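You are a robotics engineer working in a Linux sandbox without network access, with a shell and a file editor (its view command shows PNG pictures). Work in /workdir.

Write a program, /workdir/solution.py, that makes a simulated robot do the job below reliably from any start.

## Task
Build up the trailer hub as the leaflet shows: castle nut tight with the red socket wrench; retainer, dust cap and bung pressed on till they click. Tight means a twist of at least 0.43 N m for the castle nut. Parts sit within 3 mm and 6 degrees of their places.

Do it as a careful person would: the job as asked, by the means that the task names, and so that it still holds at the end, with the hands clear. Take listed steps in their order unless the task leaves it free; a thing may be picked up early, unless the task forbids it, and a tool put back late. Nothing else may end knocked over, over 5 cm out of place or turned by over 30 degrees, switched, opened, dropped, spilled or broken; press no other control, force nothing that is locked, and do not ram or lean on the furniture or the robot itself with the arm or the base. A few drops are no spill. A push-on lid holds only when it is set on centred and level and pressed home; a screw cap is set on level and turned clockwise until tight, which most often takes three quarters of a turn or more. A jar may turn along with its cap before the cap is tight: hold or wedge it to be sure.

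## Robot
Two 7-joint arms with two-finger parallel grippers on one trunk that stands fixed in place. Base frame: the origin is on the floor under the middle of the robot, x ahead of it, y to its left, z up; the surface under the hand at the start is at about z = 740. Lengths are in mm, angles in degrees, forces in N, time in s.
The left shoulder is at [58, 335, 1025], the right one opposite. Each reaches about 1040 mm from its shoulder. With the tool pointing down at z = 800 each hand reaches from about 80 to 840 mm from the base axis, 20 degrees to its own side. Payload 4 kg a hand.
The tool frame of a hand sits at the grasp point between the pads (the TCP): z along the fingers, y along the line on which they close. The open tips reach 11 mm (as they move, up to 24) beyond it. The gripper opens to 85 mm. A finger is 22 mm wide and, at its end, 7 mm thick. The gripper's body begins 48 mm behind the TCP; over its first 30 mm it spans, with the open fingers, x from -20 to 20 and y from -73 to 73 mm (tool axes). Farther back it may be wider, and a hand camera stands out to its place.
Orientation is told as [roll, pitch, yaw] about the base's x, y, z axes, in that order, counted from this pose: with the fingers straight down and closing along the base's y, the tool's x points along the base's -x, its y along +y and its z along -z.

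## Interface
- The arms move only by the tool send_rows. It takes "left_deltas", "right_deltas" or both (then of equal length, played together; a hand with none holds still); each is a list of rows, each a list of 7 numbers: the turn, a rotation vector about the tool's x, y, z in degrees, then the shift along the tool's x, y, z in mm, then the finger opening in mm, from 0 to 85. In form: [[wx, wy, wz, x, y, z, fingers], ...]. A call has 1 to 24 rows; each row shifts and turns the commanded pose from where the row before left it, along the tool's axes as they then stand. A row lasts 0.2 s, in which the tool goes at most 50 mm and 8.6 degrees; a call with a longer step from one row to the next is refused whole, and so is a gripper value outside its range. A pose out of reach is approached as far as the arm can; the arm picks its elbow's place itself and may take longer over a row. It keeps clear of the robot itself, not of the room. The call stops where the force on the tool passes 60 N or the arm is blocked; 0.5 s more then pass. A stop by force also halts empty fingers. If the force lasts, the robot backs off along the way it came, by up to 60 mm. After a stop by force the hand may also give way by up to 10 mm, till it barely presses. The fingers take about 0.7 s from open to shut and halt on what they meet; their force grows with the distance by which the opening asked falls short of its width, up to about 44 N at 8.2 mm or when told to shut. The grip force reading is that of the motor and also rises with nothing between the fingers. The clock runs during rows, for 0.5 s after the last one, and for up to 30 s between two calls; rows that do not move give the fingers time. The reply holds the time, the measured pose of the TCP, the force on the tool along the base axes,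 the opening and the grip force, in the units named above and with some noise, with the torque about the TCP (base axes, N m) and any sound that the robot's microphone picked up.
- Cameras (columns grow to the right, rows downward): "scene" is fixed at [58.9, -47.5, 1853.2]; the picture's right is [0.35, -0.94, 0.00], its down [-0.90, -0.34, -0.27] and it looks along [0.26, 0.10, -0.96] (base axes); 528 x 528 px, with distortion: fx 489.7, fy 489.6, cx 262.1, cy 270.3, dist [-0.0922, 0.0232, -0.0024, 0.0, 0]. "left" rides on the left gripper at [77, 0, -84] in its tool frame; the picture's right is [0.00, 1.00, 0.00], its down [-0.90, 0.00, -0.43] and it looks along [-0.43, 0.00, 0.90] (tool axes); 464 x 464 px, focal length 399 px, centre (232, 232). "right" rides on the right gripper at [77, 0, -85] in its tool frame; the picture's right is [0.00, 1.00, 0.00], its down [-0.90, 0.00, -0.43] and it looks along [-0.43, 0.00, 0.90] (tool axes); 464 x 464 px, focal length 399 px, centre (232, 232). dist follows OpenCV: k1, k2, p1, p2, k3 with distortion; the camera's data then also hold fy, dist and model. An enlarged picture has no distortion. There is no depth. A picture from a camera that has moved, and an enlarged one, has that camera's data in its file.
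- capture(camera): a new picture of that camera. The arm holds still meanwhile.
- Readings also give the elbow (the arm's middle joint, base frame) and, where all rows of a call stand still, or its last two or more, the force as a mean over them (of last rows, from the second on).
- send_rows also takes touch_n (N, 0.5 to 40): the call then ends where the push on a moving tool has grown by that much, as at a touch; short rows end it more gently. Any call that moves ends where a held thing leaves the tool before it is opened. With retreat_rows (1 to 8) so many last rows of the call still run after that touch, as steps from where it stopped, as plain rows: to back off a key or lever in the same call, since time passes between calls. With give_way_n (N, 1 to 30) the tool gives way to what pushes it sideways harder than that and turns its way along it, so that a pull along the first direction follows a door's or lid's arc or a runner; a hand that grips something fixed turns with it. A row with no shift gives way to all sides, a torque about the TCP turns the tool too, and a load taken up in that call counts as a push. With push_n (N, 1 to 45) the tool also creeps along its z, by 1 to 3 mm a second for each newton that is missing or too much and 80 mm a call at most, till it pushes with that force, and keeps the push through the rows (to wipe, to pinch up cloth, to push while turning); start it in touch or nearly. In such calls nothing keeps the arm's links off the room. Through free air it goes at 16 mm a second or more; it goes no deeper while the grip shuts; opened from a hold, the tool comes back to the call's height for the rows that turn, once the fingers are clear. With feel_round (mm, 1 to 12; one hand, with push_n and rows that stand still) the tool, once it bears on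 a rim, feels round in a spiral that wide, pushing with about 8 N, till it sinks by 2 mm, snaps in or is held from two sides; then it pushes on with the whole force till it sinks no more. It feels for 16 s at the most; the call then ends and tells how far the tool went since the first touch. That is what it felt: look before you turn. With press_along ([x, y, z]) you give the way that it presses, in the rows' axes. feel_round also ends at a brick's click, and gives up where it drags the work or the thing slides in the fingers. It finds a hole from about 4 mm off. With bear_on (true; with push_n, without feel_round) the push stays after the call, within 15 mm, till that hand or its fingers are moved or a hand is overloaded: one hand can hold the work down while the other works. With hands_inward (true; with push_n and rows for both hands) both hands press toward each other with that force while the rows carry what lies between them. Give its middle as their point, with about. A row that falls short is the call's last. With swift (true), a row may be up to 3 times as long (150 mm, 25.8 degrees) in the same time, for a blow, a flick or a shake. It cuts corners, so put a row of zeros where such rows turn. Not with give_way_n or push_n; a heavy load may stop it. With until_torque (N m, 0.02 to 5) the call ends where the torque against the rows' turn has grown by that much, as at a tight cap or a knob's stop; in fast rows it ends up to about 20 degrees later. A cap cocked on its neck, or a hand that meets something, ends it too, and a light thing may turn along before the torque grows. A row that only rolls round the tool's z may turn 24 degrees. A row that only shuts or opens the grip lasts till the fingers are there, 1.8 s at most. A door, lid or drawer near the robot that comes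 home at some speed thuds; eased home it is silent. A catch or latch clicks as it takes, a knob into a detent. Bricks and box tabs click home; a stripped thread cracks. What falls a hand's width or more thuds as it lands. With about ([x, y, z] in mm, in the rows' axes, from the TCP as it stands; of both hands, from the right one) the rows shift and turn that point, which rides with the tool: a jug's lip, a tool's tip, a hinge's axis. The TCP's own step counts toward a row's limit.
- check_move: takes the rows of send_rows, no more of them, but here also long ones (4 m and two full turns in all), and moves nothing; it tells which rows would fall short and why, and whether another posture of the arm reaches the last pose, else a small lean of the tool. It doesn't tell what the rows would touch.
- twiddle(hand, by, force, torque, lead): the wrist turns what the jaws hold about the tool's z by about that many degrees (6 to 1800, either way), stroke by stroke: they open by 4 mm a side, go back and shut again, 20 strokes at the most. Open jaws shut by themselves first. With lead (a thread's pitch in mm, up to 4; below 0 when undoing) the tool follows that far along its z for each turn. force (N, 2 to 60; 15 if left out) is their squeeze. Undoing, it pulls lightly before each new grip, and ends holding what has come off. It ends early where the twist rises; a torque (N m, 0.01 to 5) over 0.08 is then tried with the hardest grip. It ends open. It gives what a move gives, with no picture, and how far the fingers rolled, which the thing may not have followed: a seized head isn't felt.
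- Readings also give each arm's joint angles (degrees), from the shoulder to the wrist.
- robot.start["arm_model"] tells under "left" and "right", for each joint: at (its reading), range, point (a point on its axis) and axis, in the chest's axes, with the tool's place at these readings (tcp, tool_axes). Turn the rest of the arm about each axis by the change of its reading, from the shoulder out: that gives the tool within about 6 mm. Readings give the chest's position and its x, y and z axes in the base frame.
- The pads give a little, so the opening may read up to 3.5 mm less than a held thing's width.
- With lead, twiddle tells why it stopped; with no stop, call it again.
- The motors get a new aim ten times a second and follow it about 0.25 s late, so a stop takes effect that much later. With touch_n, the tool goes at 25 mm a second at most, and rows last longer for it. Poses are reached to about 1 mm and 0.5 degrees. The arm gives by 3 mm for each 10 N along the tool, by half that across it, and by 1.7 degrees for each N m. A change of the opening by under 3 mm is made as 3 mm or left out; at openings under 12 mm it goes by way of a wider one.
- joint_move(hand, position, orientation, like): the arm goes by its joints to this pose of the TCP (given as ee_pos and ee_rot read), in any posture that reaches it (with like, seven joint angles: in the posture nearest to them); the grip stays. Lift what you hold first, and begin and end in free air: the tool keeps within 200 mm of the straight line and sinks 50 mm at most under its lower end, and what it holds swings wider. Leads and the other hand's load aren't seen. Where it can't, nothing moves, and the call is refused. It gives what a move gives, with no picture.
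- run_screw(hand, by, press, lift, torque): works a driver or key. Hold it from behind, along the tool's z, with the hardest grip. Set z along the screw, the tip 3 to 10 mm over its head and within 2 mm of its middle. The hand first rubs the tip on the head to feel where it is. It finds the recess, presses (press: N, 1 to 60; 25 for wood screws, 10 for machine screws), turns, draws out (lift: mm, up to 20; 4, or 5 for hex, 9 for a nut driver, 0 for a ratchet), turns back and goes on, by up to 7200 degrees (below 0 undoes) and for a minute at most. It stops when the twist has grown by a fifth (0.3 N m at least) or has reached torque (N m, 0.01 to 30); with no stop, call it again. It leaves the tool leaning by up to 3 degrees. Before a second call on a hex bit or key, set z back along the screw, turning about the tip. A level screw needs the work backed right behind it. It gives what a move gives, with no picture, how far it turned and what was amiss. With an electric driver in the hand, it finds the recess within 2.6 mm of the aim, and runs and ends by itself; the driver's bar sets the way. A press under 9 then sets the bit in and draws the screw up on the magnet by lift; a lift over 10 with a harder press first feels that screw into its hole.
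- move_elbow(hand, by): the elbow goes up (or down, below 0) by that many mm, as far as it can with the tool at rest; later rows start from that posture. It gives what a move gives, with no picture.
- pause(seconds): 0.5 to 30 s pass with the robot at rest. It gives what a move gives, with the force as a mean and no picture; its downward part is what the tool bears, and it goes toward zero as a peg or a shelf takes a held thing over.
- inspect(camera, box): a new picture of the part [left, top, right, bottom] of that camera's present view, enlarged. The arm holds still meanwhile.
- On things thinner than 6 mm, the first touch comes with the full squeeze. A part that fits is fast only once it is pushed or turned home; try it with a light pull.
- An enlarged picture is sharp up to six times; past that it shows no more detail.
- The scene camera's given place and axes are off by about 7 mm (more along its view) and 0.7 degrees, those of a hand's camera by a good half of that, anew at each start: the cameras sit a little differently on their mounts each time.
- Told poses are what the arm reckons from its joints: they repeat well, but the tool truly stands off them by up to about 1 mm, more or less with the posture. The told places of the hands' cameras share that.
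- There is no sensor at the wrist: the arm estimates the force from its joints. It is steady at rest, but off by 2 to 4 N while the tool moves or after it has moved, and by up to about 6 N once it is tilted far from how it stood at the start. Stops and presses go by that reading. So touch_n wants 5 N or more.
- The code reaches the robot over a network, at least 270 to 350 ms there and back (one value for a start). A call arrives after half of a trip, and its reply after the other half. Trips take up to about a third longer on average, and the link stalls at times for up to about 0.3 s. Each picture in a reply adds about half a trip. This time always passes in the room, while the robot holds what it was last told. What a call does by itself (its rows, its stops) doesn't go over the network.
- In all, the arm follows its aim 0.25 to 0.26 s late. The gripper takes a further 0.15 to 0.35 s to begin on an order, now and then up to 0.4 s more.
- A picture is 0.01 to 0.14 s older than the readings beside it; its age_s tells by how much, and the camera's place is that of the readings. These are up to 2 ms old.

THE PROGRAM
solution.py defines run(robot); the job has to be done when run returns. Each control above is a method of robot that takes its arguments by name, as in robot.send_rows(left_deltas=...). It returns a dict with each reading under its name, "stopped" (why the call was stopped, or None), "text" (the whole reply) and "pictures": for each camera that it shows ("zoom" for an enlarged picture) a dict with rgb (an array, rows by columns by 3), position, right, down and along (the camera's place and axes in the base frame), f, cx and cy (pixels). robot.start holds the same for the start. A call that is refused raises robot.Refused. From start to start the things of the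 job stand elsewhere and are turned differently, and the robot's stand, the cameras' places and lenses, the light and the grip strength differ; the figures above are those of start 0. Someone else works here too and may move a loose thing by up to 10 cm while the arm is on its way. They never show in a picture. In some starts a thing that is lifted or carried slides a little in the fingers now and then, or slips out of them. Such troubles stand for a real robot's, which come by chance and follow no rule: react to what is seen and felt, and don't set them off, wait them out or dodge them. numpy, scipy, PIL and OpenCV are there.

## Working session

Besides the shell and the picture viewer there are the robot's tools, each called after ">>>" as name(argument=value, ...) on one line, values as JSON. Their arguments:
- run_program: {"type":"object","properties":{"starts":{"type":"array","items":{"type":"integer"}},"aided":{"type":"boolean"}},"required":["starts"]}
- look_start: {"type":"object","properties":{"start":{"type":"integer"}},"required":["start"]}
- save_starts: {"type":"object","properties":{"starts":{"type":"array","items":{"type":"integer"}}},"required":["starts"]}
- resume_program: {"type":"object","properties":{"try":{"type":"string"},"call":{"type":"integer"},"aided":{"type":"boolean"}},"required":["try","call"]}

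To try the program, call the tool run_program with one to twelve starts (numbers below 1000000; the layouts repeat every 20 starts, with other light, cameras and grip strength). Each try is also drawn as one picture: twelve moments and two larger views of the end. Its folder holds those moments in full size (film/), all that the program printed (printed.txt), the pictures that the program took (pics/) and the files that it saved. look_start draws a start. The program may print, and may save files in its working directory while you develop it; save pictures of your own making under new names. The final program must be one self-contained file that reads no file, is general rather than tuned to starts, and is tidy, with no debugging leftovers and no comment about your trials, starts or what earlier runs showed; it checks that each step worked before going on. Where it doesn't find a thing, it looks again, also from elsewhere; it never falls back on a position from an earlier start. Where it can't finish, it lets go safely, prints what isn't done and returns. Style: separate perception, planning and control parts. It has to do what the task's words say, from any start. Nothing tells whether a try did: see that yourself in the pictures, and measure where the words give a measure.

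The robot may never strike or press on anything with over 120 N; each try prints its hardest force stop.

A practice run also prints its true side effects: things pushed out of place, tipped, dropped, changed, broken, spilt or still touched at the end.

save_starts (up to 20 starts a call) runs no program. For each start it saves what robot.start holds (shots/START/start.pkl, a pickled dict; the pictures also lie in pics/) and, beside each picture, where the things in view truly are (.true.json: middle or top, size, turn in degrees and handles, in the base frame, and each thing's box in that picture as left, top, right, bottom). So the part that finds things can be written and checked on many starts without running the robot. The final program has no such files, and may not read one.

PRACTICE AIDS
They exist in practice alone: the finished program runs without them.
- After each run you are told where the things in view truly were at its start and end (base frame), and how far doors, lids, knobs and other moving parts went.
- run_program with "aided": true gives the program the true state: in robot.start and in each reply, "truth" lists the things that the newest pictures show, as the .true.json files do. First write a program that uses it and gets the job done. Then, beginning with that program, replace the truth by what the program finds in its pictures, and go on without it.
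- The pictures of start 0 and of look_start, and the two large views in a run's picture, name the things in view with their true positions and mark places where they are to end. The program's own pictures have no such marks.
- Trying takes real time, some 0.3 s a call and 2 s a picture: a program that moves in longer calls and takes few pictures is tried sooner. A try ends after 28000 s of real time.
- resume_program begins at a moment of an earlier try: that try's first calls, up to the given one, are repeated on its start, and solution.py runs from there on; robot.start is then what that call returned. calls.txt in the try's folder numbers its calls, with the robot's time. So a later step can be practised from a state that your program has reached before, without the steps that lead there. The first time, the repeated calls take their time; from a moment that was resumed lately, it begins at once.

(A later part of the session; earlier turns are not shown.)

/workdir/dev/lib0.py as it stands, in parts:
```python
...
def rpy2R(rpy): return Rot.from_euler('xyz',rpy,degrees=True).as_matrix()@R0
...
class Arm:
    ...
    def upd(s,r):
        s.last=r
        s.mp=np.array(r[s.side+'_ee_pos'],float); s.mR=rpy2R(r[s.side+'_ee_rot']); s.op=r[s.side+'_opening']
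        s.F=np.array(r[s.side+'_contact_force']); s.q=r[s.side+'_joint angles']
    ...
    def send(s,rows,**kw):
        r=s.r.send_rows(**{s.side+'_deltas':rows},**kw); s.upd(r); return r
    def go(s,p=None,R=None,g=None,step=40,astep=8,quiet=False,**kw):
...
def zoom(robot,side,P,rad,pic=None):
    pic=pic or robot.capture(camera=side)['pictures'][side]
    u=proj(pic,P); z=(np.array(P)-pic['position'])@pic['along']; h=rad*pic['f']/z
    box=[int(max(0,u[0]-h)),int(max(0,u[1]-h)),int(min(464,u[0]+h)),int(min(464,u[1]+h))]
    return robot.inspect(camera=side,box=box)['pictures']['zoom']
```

View /workdir/pics/m.png

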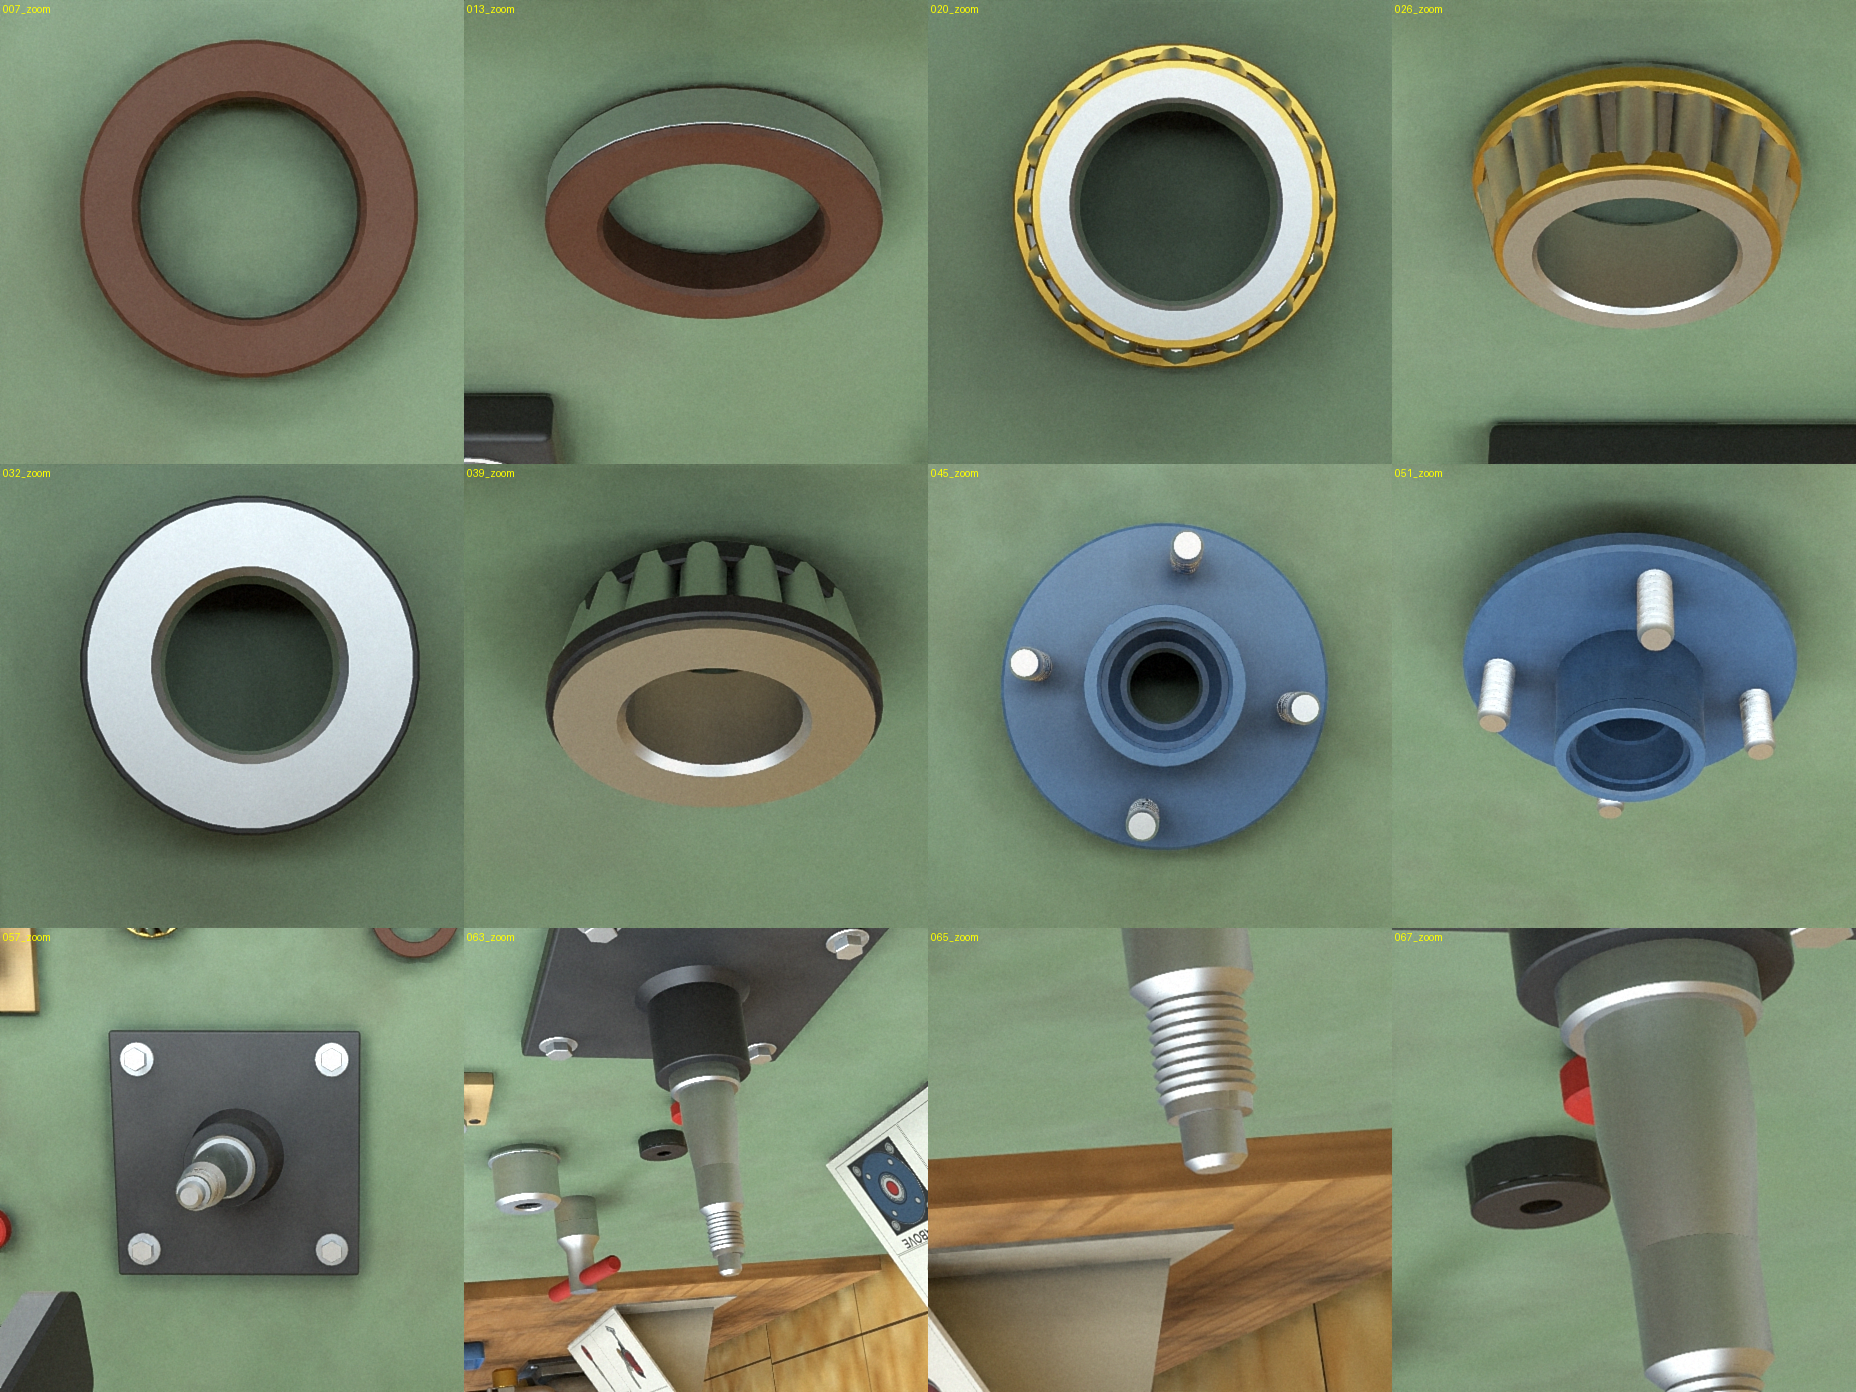

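View /workdir/pics/m2.png

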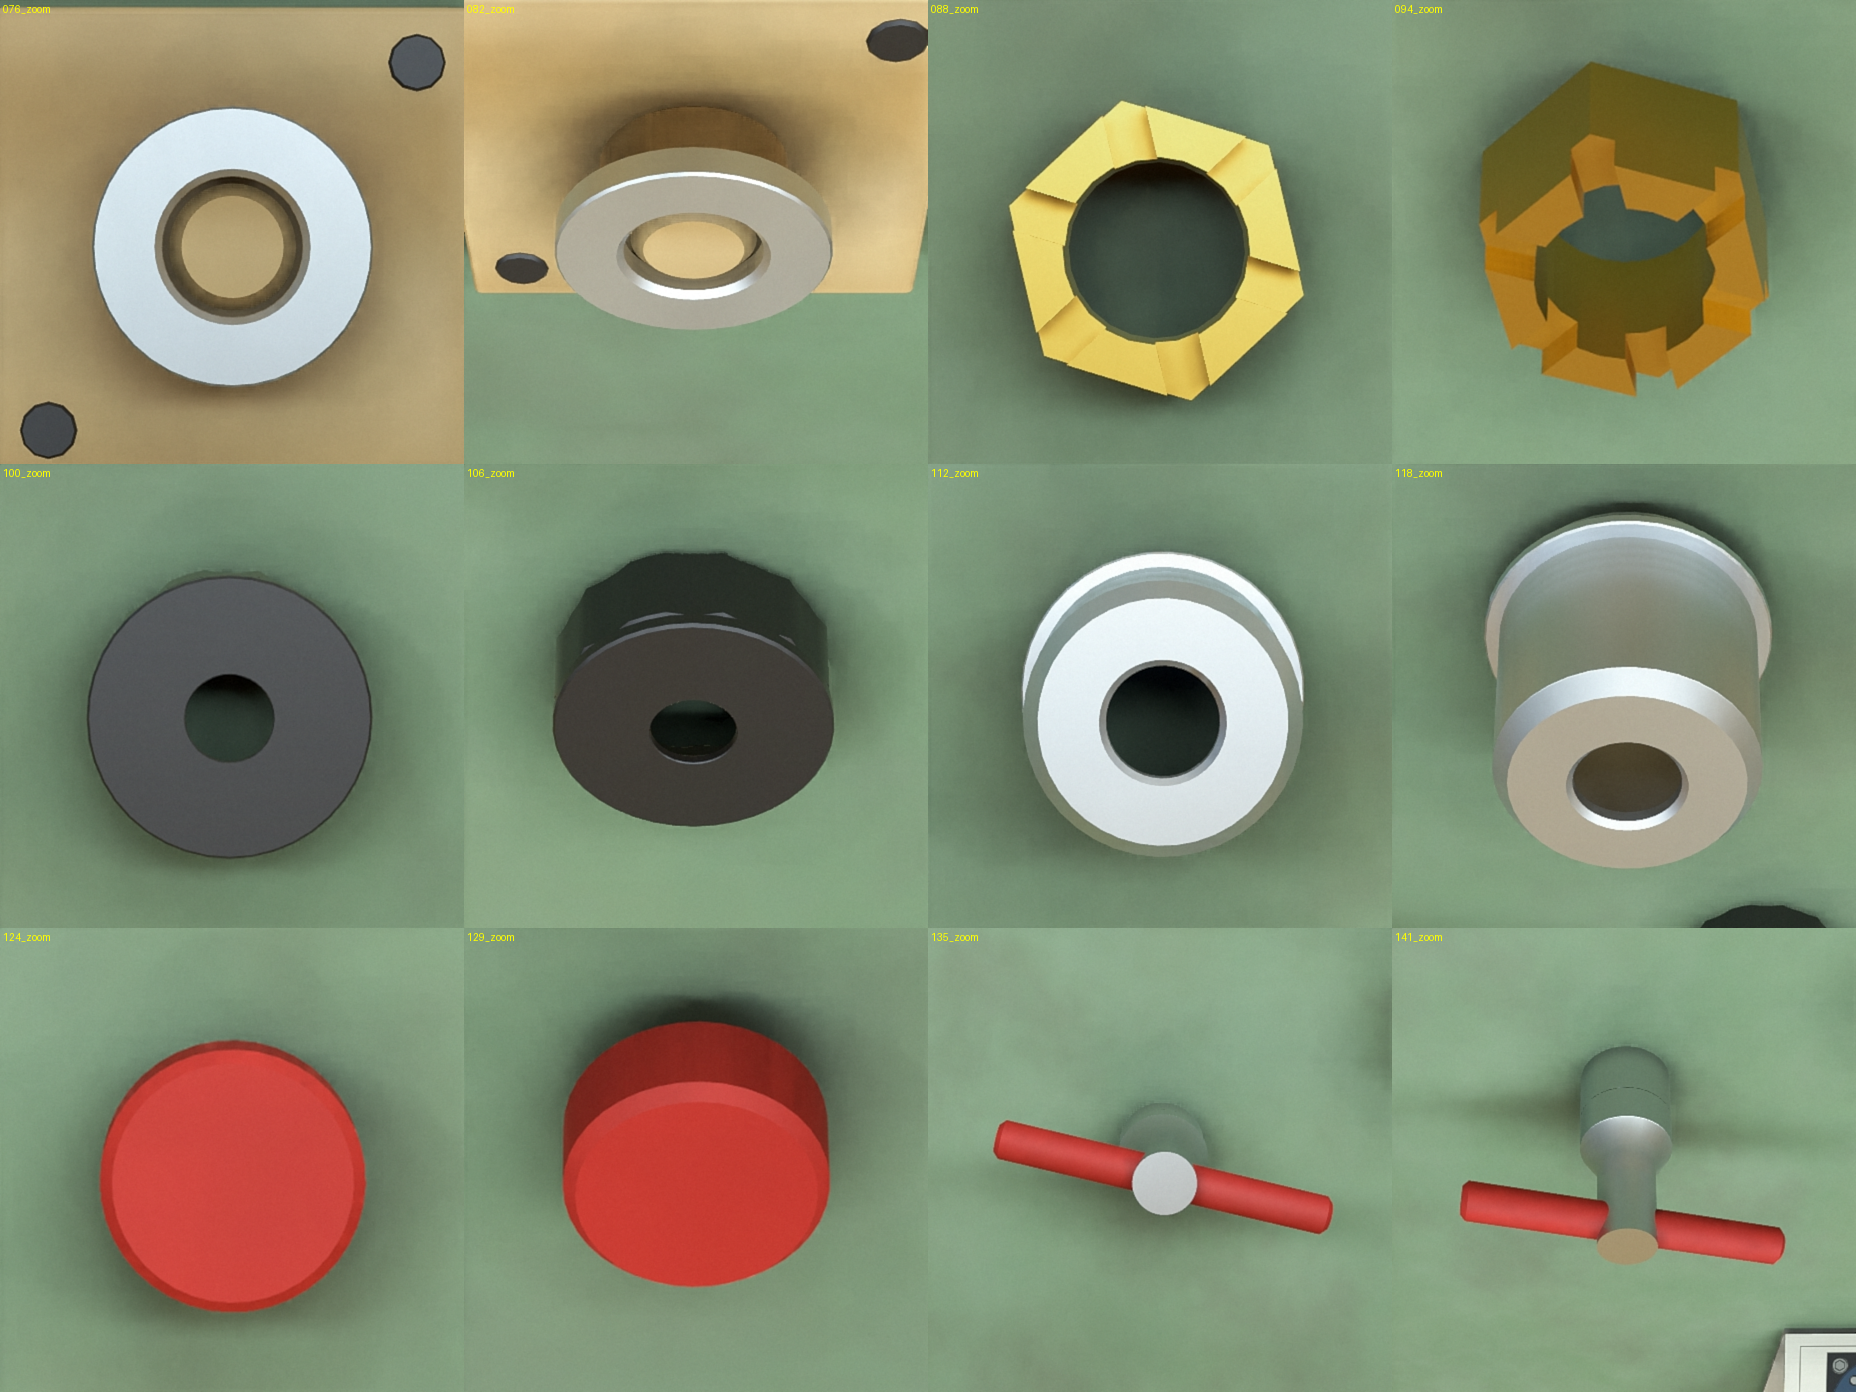

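```bash
cd /workdir; cat > dev/vis.py <<'EOF'
import json,numpy as np,cv2
def load(path):
    path=path.replace('.png','')
    d=json.load(open(path+'.json')); d={k:(np.array(v,float) if isinstance(v,list) else v) for k,v in d.items()}
    d['rgb']=cv2.imread(path+'.png')[:,:,::-1].copy(); return d
def proj(pic,P):
    d=np.asarray(P,float)-pic['position']; z=d@pic['along']
    return np.stack([pic['cx']+pic['f']*(d@pic['right'])/z,pic['cy']+pic['f']*(d@pic['down'])/z],-1)
def ray(pic,u):
    u=np.asarray(u,float)
    return pic['along']+np.multiply.outer((u[...,0]-pic['cx'])/pic['f'],pic['right'])+np.multiply.outer((u[...,1]-pic['cy'])/pic['f'],pic['down'])
def onz(pic,u,z):
    d=ray(pic,u); return pic['position']+d*((z-pic['position'][2])/d[...,2])[...,None]
def tri(pics,us):
    A=np.zeros((3,3));b=np.zeros(3)
    for p,u in zip(pics,us):
        d=ray(p,u); d/=np.linalg.norm(d); M=np.eye(3)-np.outer(d,d); A+=M; b+=M@p['position']
    return np.linalg.solve(A,b)
def rectify(pic,c,half_w,z0,z1,s=6):
    """picture on the vertical plane through c facing the camera"""
    v=np.array([c[0],c[1]])-pic['position'][:2]; v/=np.linalg.norm(v); e=np.array([v[1],-v[0],0])
    a=np.arange(-half_w,half_w,1/s); z=np.arange(z1,z0,-1/s)
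    P=np.array([c[0],c[1],0])+a[None,:,None]*e+z[:,None,None]*np.array([0,0,1.])
    u=proj(pic,P).astype(np.float32)-0.5
    im=cv2.remap(pic['rgb'],u[...,0],u[...,1],cv2.INTER_CUBIC)
    for zz in range(int(np.ceil(z0/5)*5),int(z1),5):
        y=int((z1-zz)*s); cv2.line(im,(0,y),(25 if zz%10==0 else 12,y),(255,255,0),1)
        if zz%10==0: cv2.putText(im,str(zz),(27,y+4),0,0.4,(255,255,0),1)
    for aa in range(-int(half_w//5)*5,int(half_w),5):
        x=int((aa+half_w)*s); cv2.line(im,(x,0),(x,20 if aa%10==0 else 10),(255,255,0),1)
    return im
def circles(pic,c,rz,k=2):
    im=cv2.resize(pic['rgb'],None,fx=k,fy=k,interpolation=cv2.INTER_CUBIC)
    t=np.linspace(0,2*np.pi,60)
    for r,z in rz:
        u=proj(pic,np.stack([c[0]+r*np.cos(t),c[1]+r*np.sin(t),z+0*t],-1))*k
        for q in u: cv2.circle(im,(int(q[0]),int(q[1])),1,(255,0,255),-1)
    return im
def save(path,im): cv2.imwrite(path,np.ascontiguousarray(im[:,:,::-1]))
EOF
cat > /tmp/a.py <<'EOF'
import sys; sys.path.insert(0,'/workdir/dev')
from vis import *
d='runs/003_start4/pics/'
a=load(d+'057_zoom');b=load(d+'063_zoom');c=load(d+'065_zoom');e=load(d+'067_zoom')
print('tip',tri([a,c],[[188,1195-928],[1214-928,1165-928]]))
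bo=[[135,1058-928],[331,1058-928],[143,1250-928],[332,1250-928]]
print(onz(a,bo,757))
print(tri([a,b],[bo[0],[557-464,1050-928]]),tri([a,b],[bo[2],[761-464,1055-928]]))
print(onz(a,[[109,1031-928],[360,1032-928],[120,1274-928],[359,1274-928]],750))
print(b['position'],b['along'])
EOF
python3 /tmp/a.py
```

```text
tip [528.31744415   1.50541534 878.93005202]
[[470.8951625  -51.03798916 757.        ]
 [471.11901611  55.86417189 757.        ]
 [578.33288402 -51.20583639 757.        ]
 [578.57897443  55.90503071 757.        ]]
[473.76283112 -52.17122806 750.19218949] [582.84462311 -52.08434086 750.22512794]
[[456.10670215 -66.62464871 750.        ]
 [456.93474951  71.81349205 750.        ]
 [594.27978365 -67.01548286 750.        ]
 [594.60136326  71.35225429 750.        ]]
[397.7 362.4 949.1] [ 0.3657 -0.9096 -0.1971]
```

```bash
cd /workdir; cat > /tmp/a.py <<'EOF'
import sys; sys.path.insert(0,'/workdir/dev')
from vis import *
d='runs/003_start4/pics/'
a=load(d+'057_zoom');b=load(d+'063_zoom');c=load(d+'065_zoom');e=load(d+'067_zoom')
C=[528.3,1.5]
save('pics/r.png',np.hstack([rectify(p,C,35,735,890,7) for p in (b,c,e)]))
EOF
python3 /tmp/a.py
```

```text
(no output)
```

View /workdir/pics/r.png

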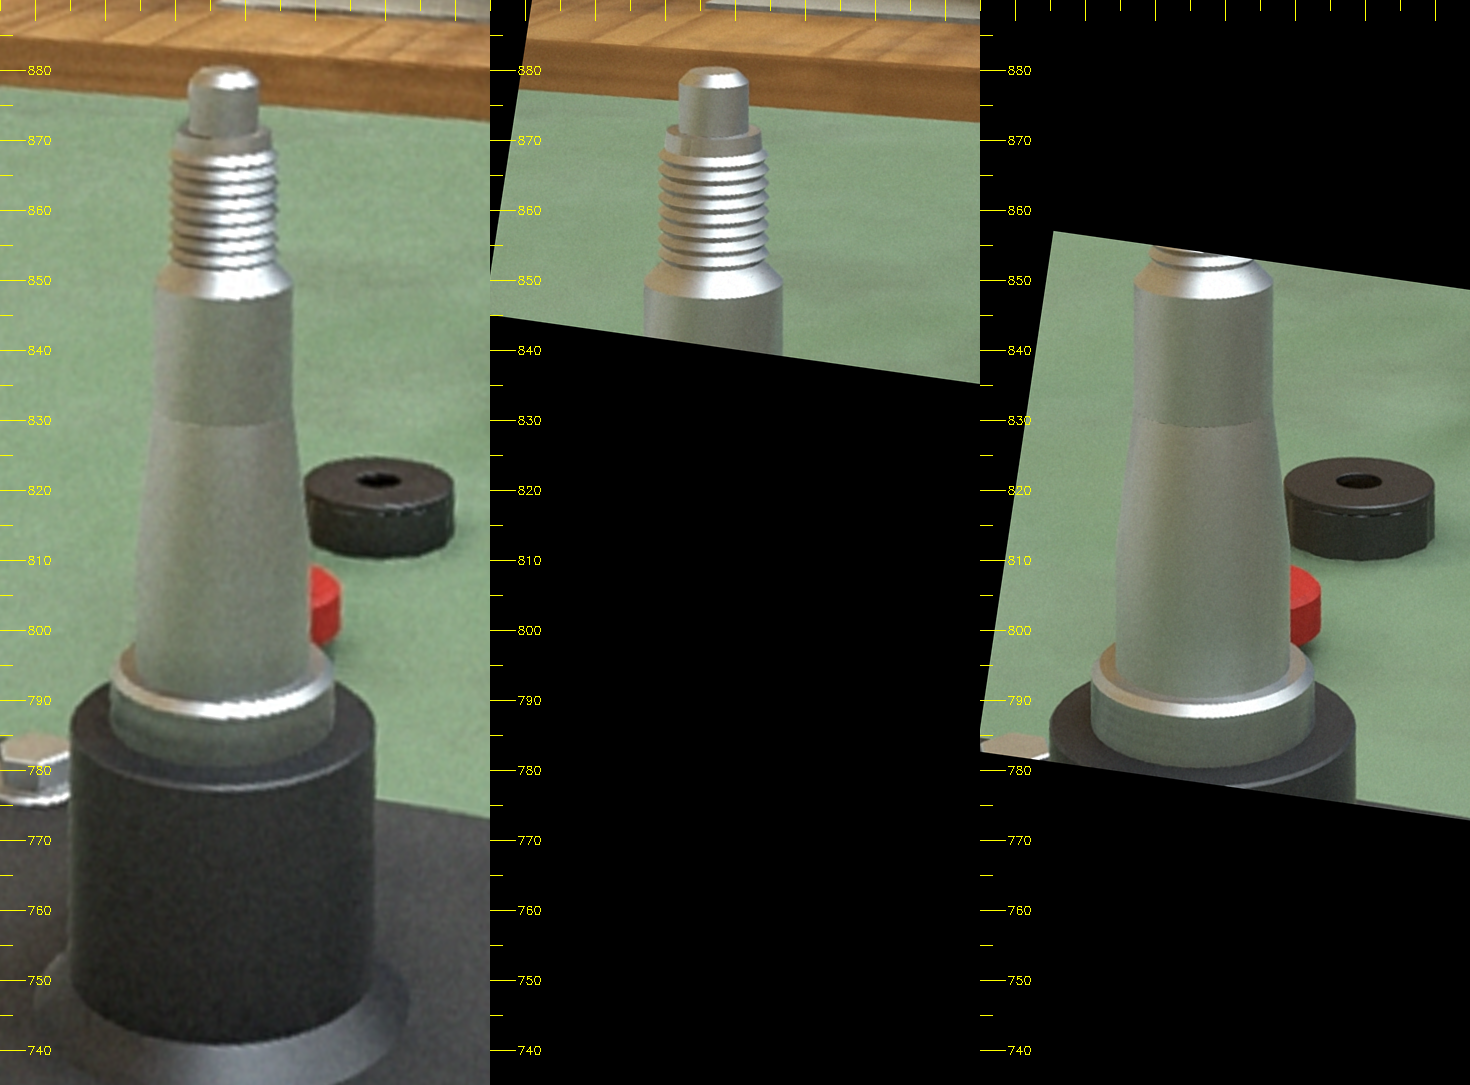

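```bash
cd /workdir; cat > /tmp/a.py <<'EOF'
import sys; sys.path.insert(0,'/workdir/dev')
from vis import *
d='runs/003_start4/pics/'
def rad(name,n,u,z):
    p=load(d+n+'_zoom'); c=onz(p,u,z)
    from scipy.optimize import minimize
    from scipy.ndimage import map_coordinates, gaussian_filter
    im=gaussian_filter(p['rgb'].astype(float),(1,1,0))
    t=np.linspace(0,2*np.pi,120,endpoint=False)
    rmax=200*np.linalg.norm(p['position']-c)/p['f']
    r=np.arange(1,rmax,rmax/400)
    def prof(c2):
        P=np.stack([c2[0]+np.outer(r,np.cos(t)),c2[1]+np.outer(r,np.sin(t)),np.full((len(r),len(t)),z)],-1)
        uu=proj(p,P)-0.5
        v=np.stack([map_coordinates(im[...,k],[uu[...,1],uu[...,0]],order=1,mode='nearest') for k in range(3)],-1)
        return np.linalg.norm(np.diff(v,axis=0),axis=-1).mean(1)
    o=minimize(lambda x:-(prof(x)**3).sum(),c[:2],method='Nelder-Mead',options=dict(initial_simplex=c[:2]+np.array([[0,0],[.4,0],[0,.4]]),xatol=.01))
    g=prof(o.x); rm=(r[1:]+r[:-1])/2
    pk=[i for i in range(1,len(g)-1) if g[i]>g[i-1] and g[i]>g[i+1] and g[i]>2.5]
    print(name,np.round(o.x,2),'h',round(p['position'][2]-z,1),[(round(rm[i],2),int(g[i])) for i in pk])
    return o.x
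cs={}
cs['seal']=rad('seal','007',[249,208],748)
cs['lb']=rad('lb','020',[1176-928,205],755)
cs['sb']=rad('sb','032',[250,665-464],755)
cs['hub']=rad('hub','045',[1165-928,685-464],810)
cs['w']=rad('washer','076',[232,247],762)
cs['n']=rad('nut','088',[1157-928,250],754)
cs['r']=rad('ret','100',[230,717-464],752)
cs['c']=rad('cap','112',[1163-928,722-464],778)
cs['b']=rad('bung','124',[232,1180-928],754)
cs['wr']=rad('wrench','135',[1164-928,1183-928],818)
ims=[]
for k,n in [('seal','013'),('lb','026'),('sb','039'),('w','082'),('n','094'),('r','106'),('c','118'),('b','129')]:
    ims.append(rectify(load(d+n+'_zoom'),cs[k],30,715,795,7))
save('pics/r.png',np.vstack([np.hstack(ims[:4]),np.hstack(ims[4:])]))
save('pics/r2.png',np.hstack([rectify(load(d+'051_zoom'),cs['hub'],75,700,860,5),rectify(load(d+'141_zoom'),cs['wr'],75,700,860,5)]))
EOF
python3 /tmp/a.py | sed 's/np.float64//g'
```

```text
seal [392.41 101.25] h 197.2 [((15.76), 8), ((16.19), 7), ((17.06), 8), ((23.88), 7), ((24.53), 12)]
lb [384.37 -43.24] h 192.8 [((11.73), 4), ((11.85), 3), ((11.98), 3), ((12.73), 6), ((13.35), 41), ((17.04), 18), ((17.92), 31), ((18.48), 8), ((18.98), 12), ((19.98), 20)]
sb [481.29 170.55] h 191.4 [((9.34), 4), ((9.74), 3), ((10.19), 8), ((11.27), 39), ((18.56), 46), ((19.07), 6), ((19.36), 12)]
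hub [468.57 336.66] h 245.2 [((11.73), 6), ((13.1), 11), ((15.16), 11), ((19.46), 15), ((21.52), 3), ((22.37), 4), ((23.4), 13), ((27.7), 12), ((44.52), 3), ((52.76), 2), ((53.11), 2), ((55.17), 7), ((55.68), 6)]
washer [ 421.69 -140.23] h 218.9 [((6.16), 16), ((7.01), 3), ((7.61), 4), ((8.51), 17), ((9.42), 30), ((16.66), 36)]
nut [ 372.56 -218.44] h 214.3 [((8.02), 7), ((8.48), 26), ((12.46), 11), ((13.2), 6), ((13.52), 3), ((13.88), 3)]
ret [ 574.69 -216.42] h 317.5 [((5.46), 13), ((16.98), 8), ((17.34), 9)]
cap [ 482.78 -245.68] h 291.3 [((9.09), 27), ((10.12), 27), ((19.93), 29), ((22.48), 5), ((23.19), 2), ((23.43), 2), ((23.75), 3), ((24.63), 4), ((26.7), 4), ((26.86), 4)]
bung [ 573.71 -145.38] h 342.4 [((12.1), 3), ((13.2), 12), ((13.99), 3)]
wrench [ 537.81 -367.46] h 359.8 [((11.34), 31)]
```

View /workdir/pics/r.png

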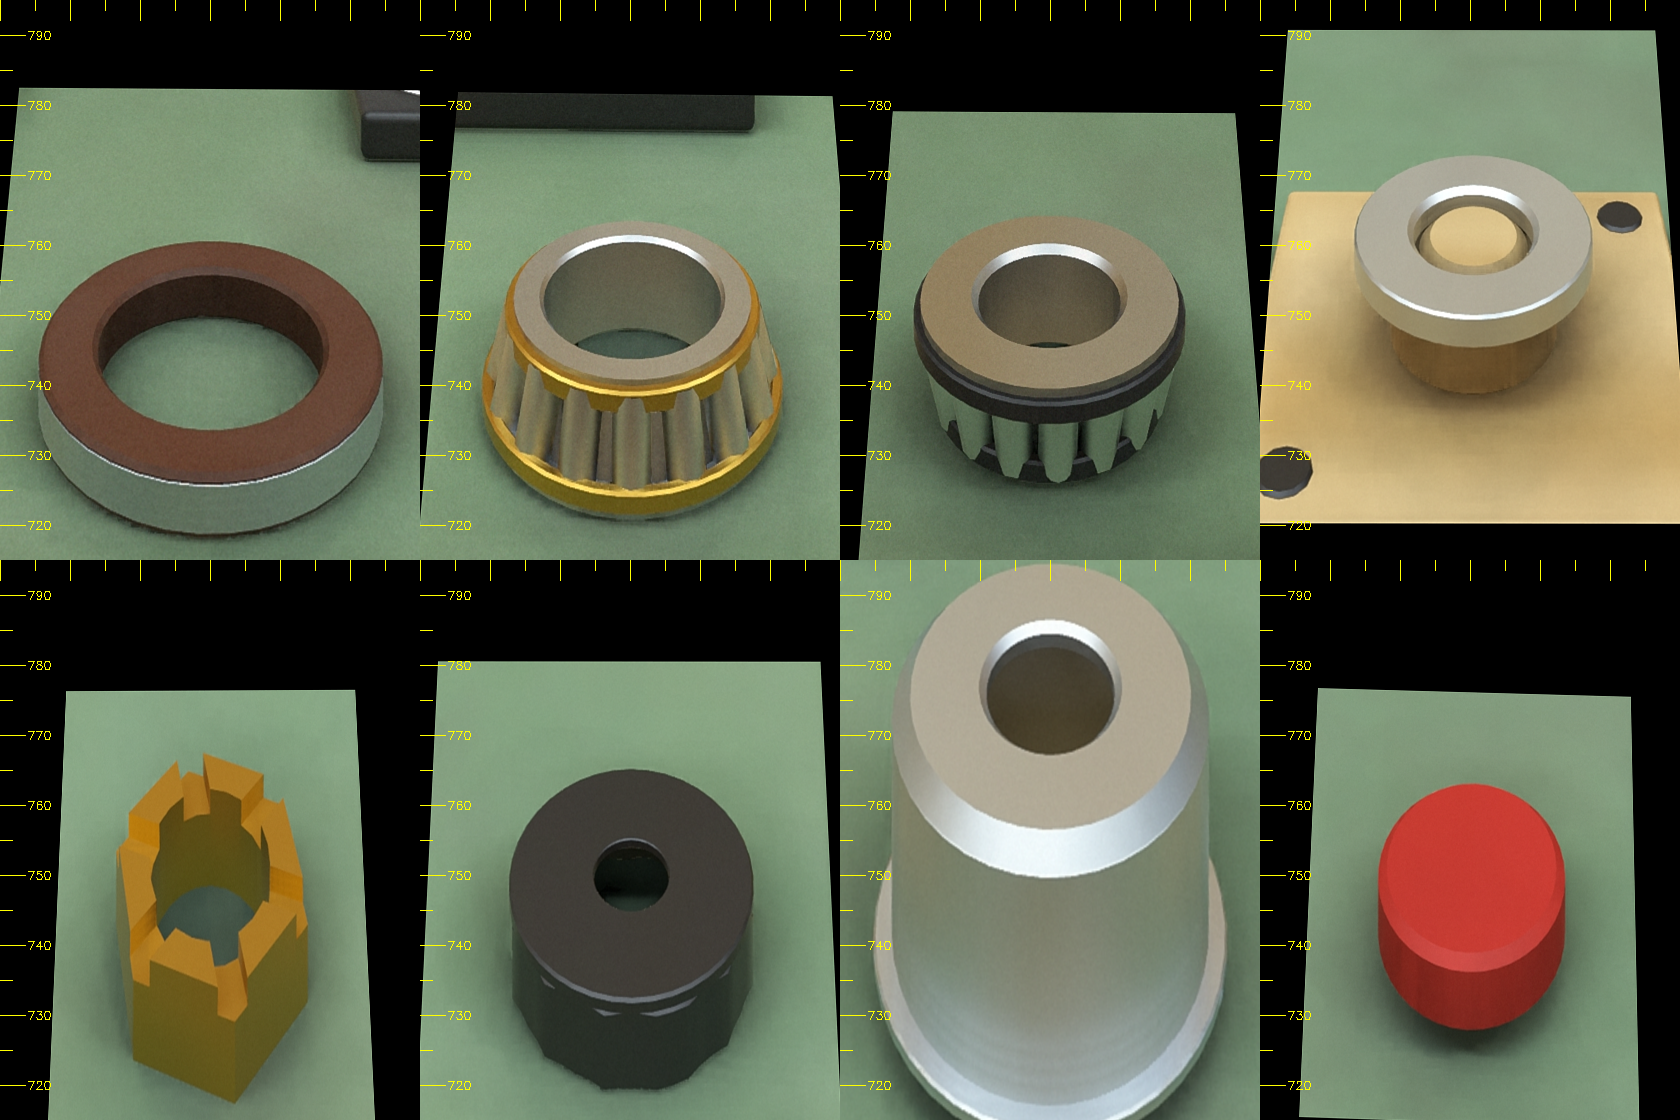

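View /workdir/pics/r2.png

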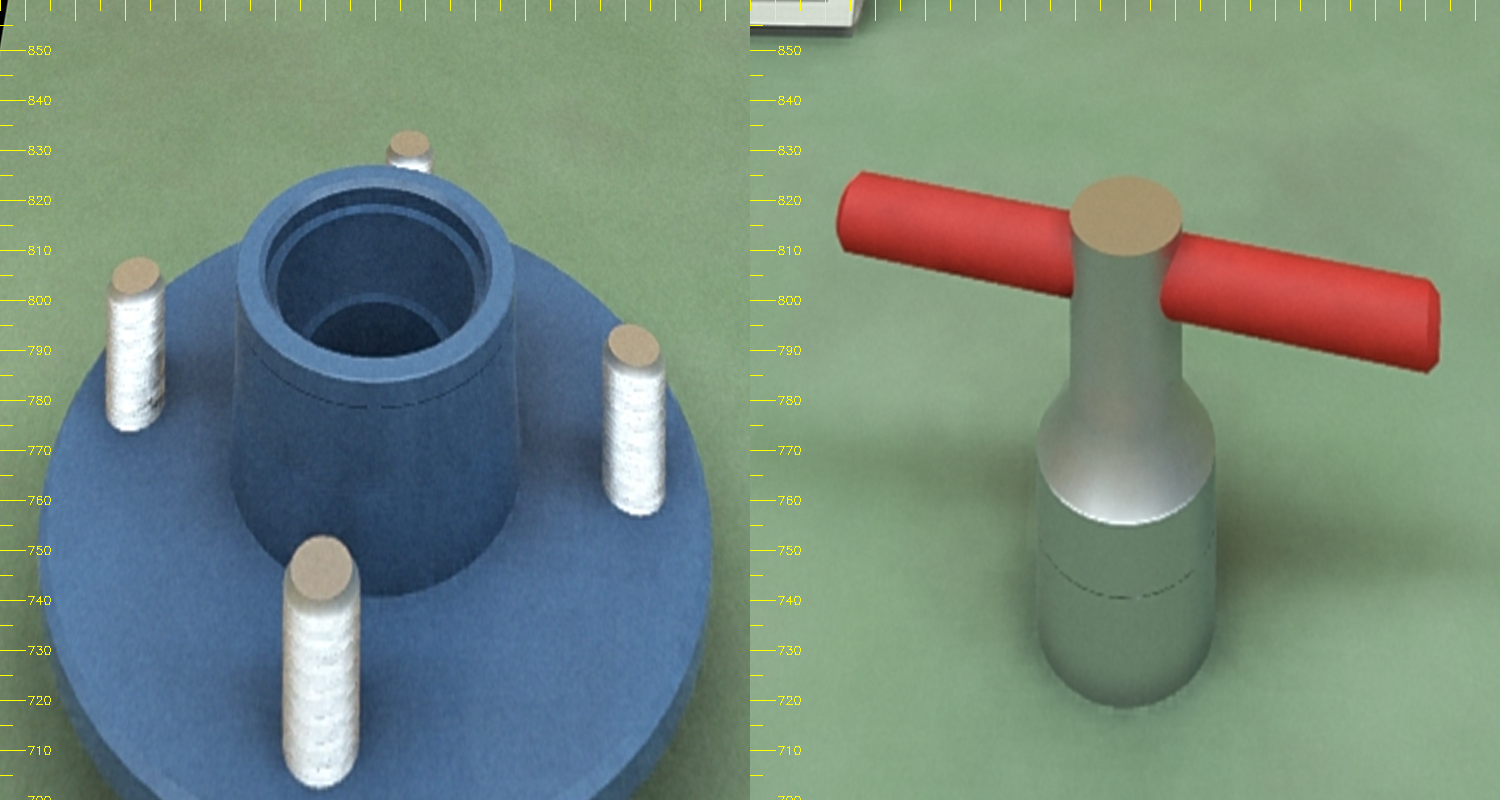

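```bash
cd /workdir; cat >> dev/lib0.py <<'EOF'
import pickle
class Log:
    def __init__(s): s.items=[]
    def add(s,**k): s.items.append(k)
    def save(s,n='log.pkl'): pickle.dump(s.items,open(n,'wb'))
def trim(A,p,R,n=1,verbose=False):
    for i in range(n):
        rv=Rot.from_matrix(A.mR.T@R).as_rotvec(degrees=True); d=A.mR.T@(np.array(p)-A.mp)
        A.send([[float(x) for x in (*rv,*d,A.g)],[0,0,0,0,0,0,float(A.g)]])
        if verbose: print('   trim',np.round(A.mp-p,2),np.round(Rot.from_matrix(A.mR@R.T).as_rotvec(degrees=True),2))
    A.p=np.array(p,float);A.R=R
EOF
cat dev/lib0.py > solution.py; cat >> solution.py <<'EOF'
def run(robot):
    L=Arm(robot,'left'); Rr=Arm(robot,'right'); log=Log()
    Rr.go([400,-350,1050])
    S=np.array([530,0,750.])
    for A,sg in ((L,1),(Rr,-1)):
        A.go([500,sg*60,960])
        k=0
        for yaw,pitch,z,off in [(0,0,930,40),(0,0,970,60),(45,0,930,40),(90,0,930,40),(135,0,930,40),(135,25,930,-20),(135,35,930,-50),(180,0,930,40),(225,0,930,40),(270,0,930,40),(180,0,910,20),(90,0,910,20),(0,0,910,20)]:
            R=rpy2R([0,pitch,sg*yaw]); ex=R[:,0].copy(); ex[2]=0; ex/=np.linalg.norm(ex)
            p=S+ex*off; p[2]=z
            A.go(p,R)
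            if k<4:
                r=robot.pause(seconds=1); A.upd(r); print('   pause',np.round(A.mp-p,2))
                trim(A,p,R,3,True)
            k+=1
            r=robot.capture(camera=A.side)
            if k==1: print(r['text'],r.keys())
            log.add(side=A.side,pic=r['pictures'][A.side],p=A.mp,R=A.mR,q=A.q)
            if k in(1,4):
                zoom(robot,A.side,S+[54,54,0],18,r['pictures'][A.side])
                zoom(robot,A.side,S+[0,0,130],14,r['pictures'][A.side])
        A.go([400,sg*350,1050])
    log.save()
EOF
```

```text
(no output)
```

>>> run_program(starts=[4])

```text
start 4: the program ran to its end; ended at 135 s after 97 calls; force stops 0; side effects: none; picture: runs/004_start4/film.png
truly, at the start (base frame, mm): grease seal middle [396.0, 99.0, 744.0], turned 150.0 degrees; large bearing middle [388.0, -45.0, 747.0], turned 68.0 degrees; hub casting middle [472.0, 335.0, 775.0], turned 36.0 degrees; small bearing middle [485.0, 169.0, 747.0], turned 5.0 degrees; spindle washer middle [420.0, -140.0, 760.0], turned -90.0 degrees; castle nut middle [371.0, -218.0, 747.0], turned 163.0 degrees; nut retainer middle [573.0, -216.0, 746.0], turned 108.0 degrees; dust cap middle [481.0, -246.0, 759.0], turned -21.0 degrees; rubber bung middle [573.0, -145.0, 747.0], turned 88.0 degrees; red socket wrench middle [537.0, -368.0, 779.0], turned -104.0 degrees
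truly, at the end (base frame, mm): grease seal middle [396.0, 99.0, 744.0], turned 150.0 degrees; large bearing middle [388.0, -45.0, 747.0], turned 68.0 degrees; hub casting middle [472.0, 335.0, 775.0], turned 36.0 degrees; small bearing middle [485.0, 169.0, 747.0], turned 5.0 degrees; spindle washer middle [420.0, -140.0, 760.0], turned -90.0 degrees; castle nut middle [371.0, -218.0, 747.0], turned 163.0 degrees; nut retainer middle [573.0, -216.0, 746.0], turned 108.0 degrees; dust cap middle [481.0, -246.0, 759.0], turned -21.0 degrees; rubber bung middle [573.0, -145.0, 747.0], turned 88.0 degrees; red socket wrench middle [537.0, -368.0, 779.0], turned -104.0 degrees
.705e+02] [0.0, -0.1, -0.1] F [ 1.2 -1.8  0.2] op 85.2 stop None q [11.9, 42.8, -53.4, 74.4, 33.8, 78.8, 116.1] []
   pause [-0.1  0.5  0. ]
   trim [-0.1  0.5  0. ] [ 0.   0.  -0.1]
   trim [ 0.5 -0.5 -0.2] [ 0.   0.  -0.1]
   trim [-0.7 -0.5  0. ] [ 0.   0.  -0.1]
right go [501.7  28.3 930. ] -> [501.3  28.7 929.8] [0.1, -0.1, -45.1] F [-0.9 -0.9  1.4] op 85.2 stop None q [19.5, 46.7, -41.3, 68.4, 29.9, 75.1, 76.0] []
   pause [-0.42 -0.08 -0.1 ]
   trim [ 0.38 -0.08 -0.1 ] [0.07 0.35 0.  ]
   trim [-0.82  0.12  0.2 ] [ 0.07 -0.21  0.  ]
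   trim [ 0.38  0.12 -0.1 ] [ 0.07 -0.21  0.  ]
right go [530.  40. 930.] -> [531.4  40.1 930.6] [0.0, -0.1, -90.1] F [-0.4 -0.3  2.7] op 85.2 stop None q [25.1, 48.2, -29.9, 59.8, 22.4, 77.1, 38.6] []
   pause [1.1 0.  0.1]
   trim [0.2 0.1 0.2] [-0.1 -0.   0.1]
   trim [-0.6  0.1  0.2] [-0.1 -0.   0.1]
   trim [-0.5  0.1 -0.2] [-0.1  0.1  0.1]
right go [558.3  28.3 930. ] -> [558.   28.9 929.9] [0.1, 0.1, -135.2] F [-1.   1.  -0.6] op 85.2 stop None q [27.7, 48.5, -19.2, 55.8, 14.7, 77.6, 0.9] []
right go [515.9 -14.1 930. ] -> [515.7 -13.7 929.8] [0.1, 25.1, -135.2] F [ 0.1  0.2 -1.1] op 85.2 stop None q [5.5, 30.8, -38.2, 102.2, 29.9, 30.3, -13.7] []
right go [494.6 -35.4 930. ] -> [494.8 -35.6 929.7] [-0.3, 35.0, -135.5] F [ 2.9  1.1 -0.1] op 85.2 stop None q [2.5, 24.3, -34.1, 117.6, 33.3, 8.9, -16.9] []
right go [570.   0. 930.] -> [ 5.695e+02 -2.000e-01  9.287e+02] [0.1, -0.3, 179.8] F [-1.1 -1.5  0.8] op 85.2 stop None q [22.9, 48.4, -23.3, 57.5, 17.5, 77.4, -43.1] []
right go [558.3 -28.3 930. ] -> [557.9 -28.6 929.1] [-0.2, -0.1, 134.8] F [-0.5 -1.1  2.3] op 85.2 stop None q [24.8, 43.0, -12.7, 65.7, 8.9, 72.0, -82.1] []
right go [530. -40. 930.] -> [529.4 -40.3 930. ] [0.0, 0.1, 89.5] F [-0.3  0.   1.5] op 85.2 stop None q [30.1, 38.2, -2.8, 73.5, 1.9, 68.4, -123.4] []
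right go [550.   0. 910.] -> [ 5.498e+02 -4.000e-01  9.093e+02] [0.0, -0.3, 179.8] F [-1.9 -1.9  1.4] op 85.2 stop None q [22.7, 47.0, -23.6, 64.4, 17.7, 72.2, -45.1] []
right go [530.  20. 910.] -> [529.8  19.9 909. ] [0.0, -0.1, -90.4] F [ 0.6 -3.4  1.7] op 85.2 stop None q [16.9, 51.2, -44.6, 65.5, 34.4, 75.9, 31.5] []
right go [510.   0. 910.] -> [ 5.090e+02 -3.000e-01  9.084e+02] [0.0, -0.1, 0.0] F [ 1.2 -1.6  1.5] op 85.2 stop None q [8.2, 55.0, -63.4, 72.9, 48.2, 79.4, 111.5] []
right go [ 400. -350. 1050.] -> [ 397.9 -350.  1048.7] [0.1, -0.1, -0.2] F [-0.7 -0.7  0.4] op 85.2 stop None q [-63.6, 35.8, -98.4, 99.5, 35.3, 87.0, 141.1] []
```

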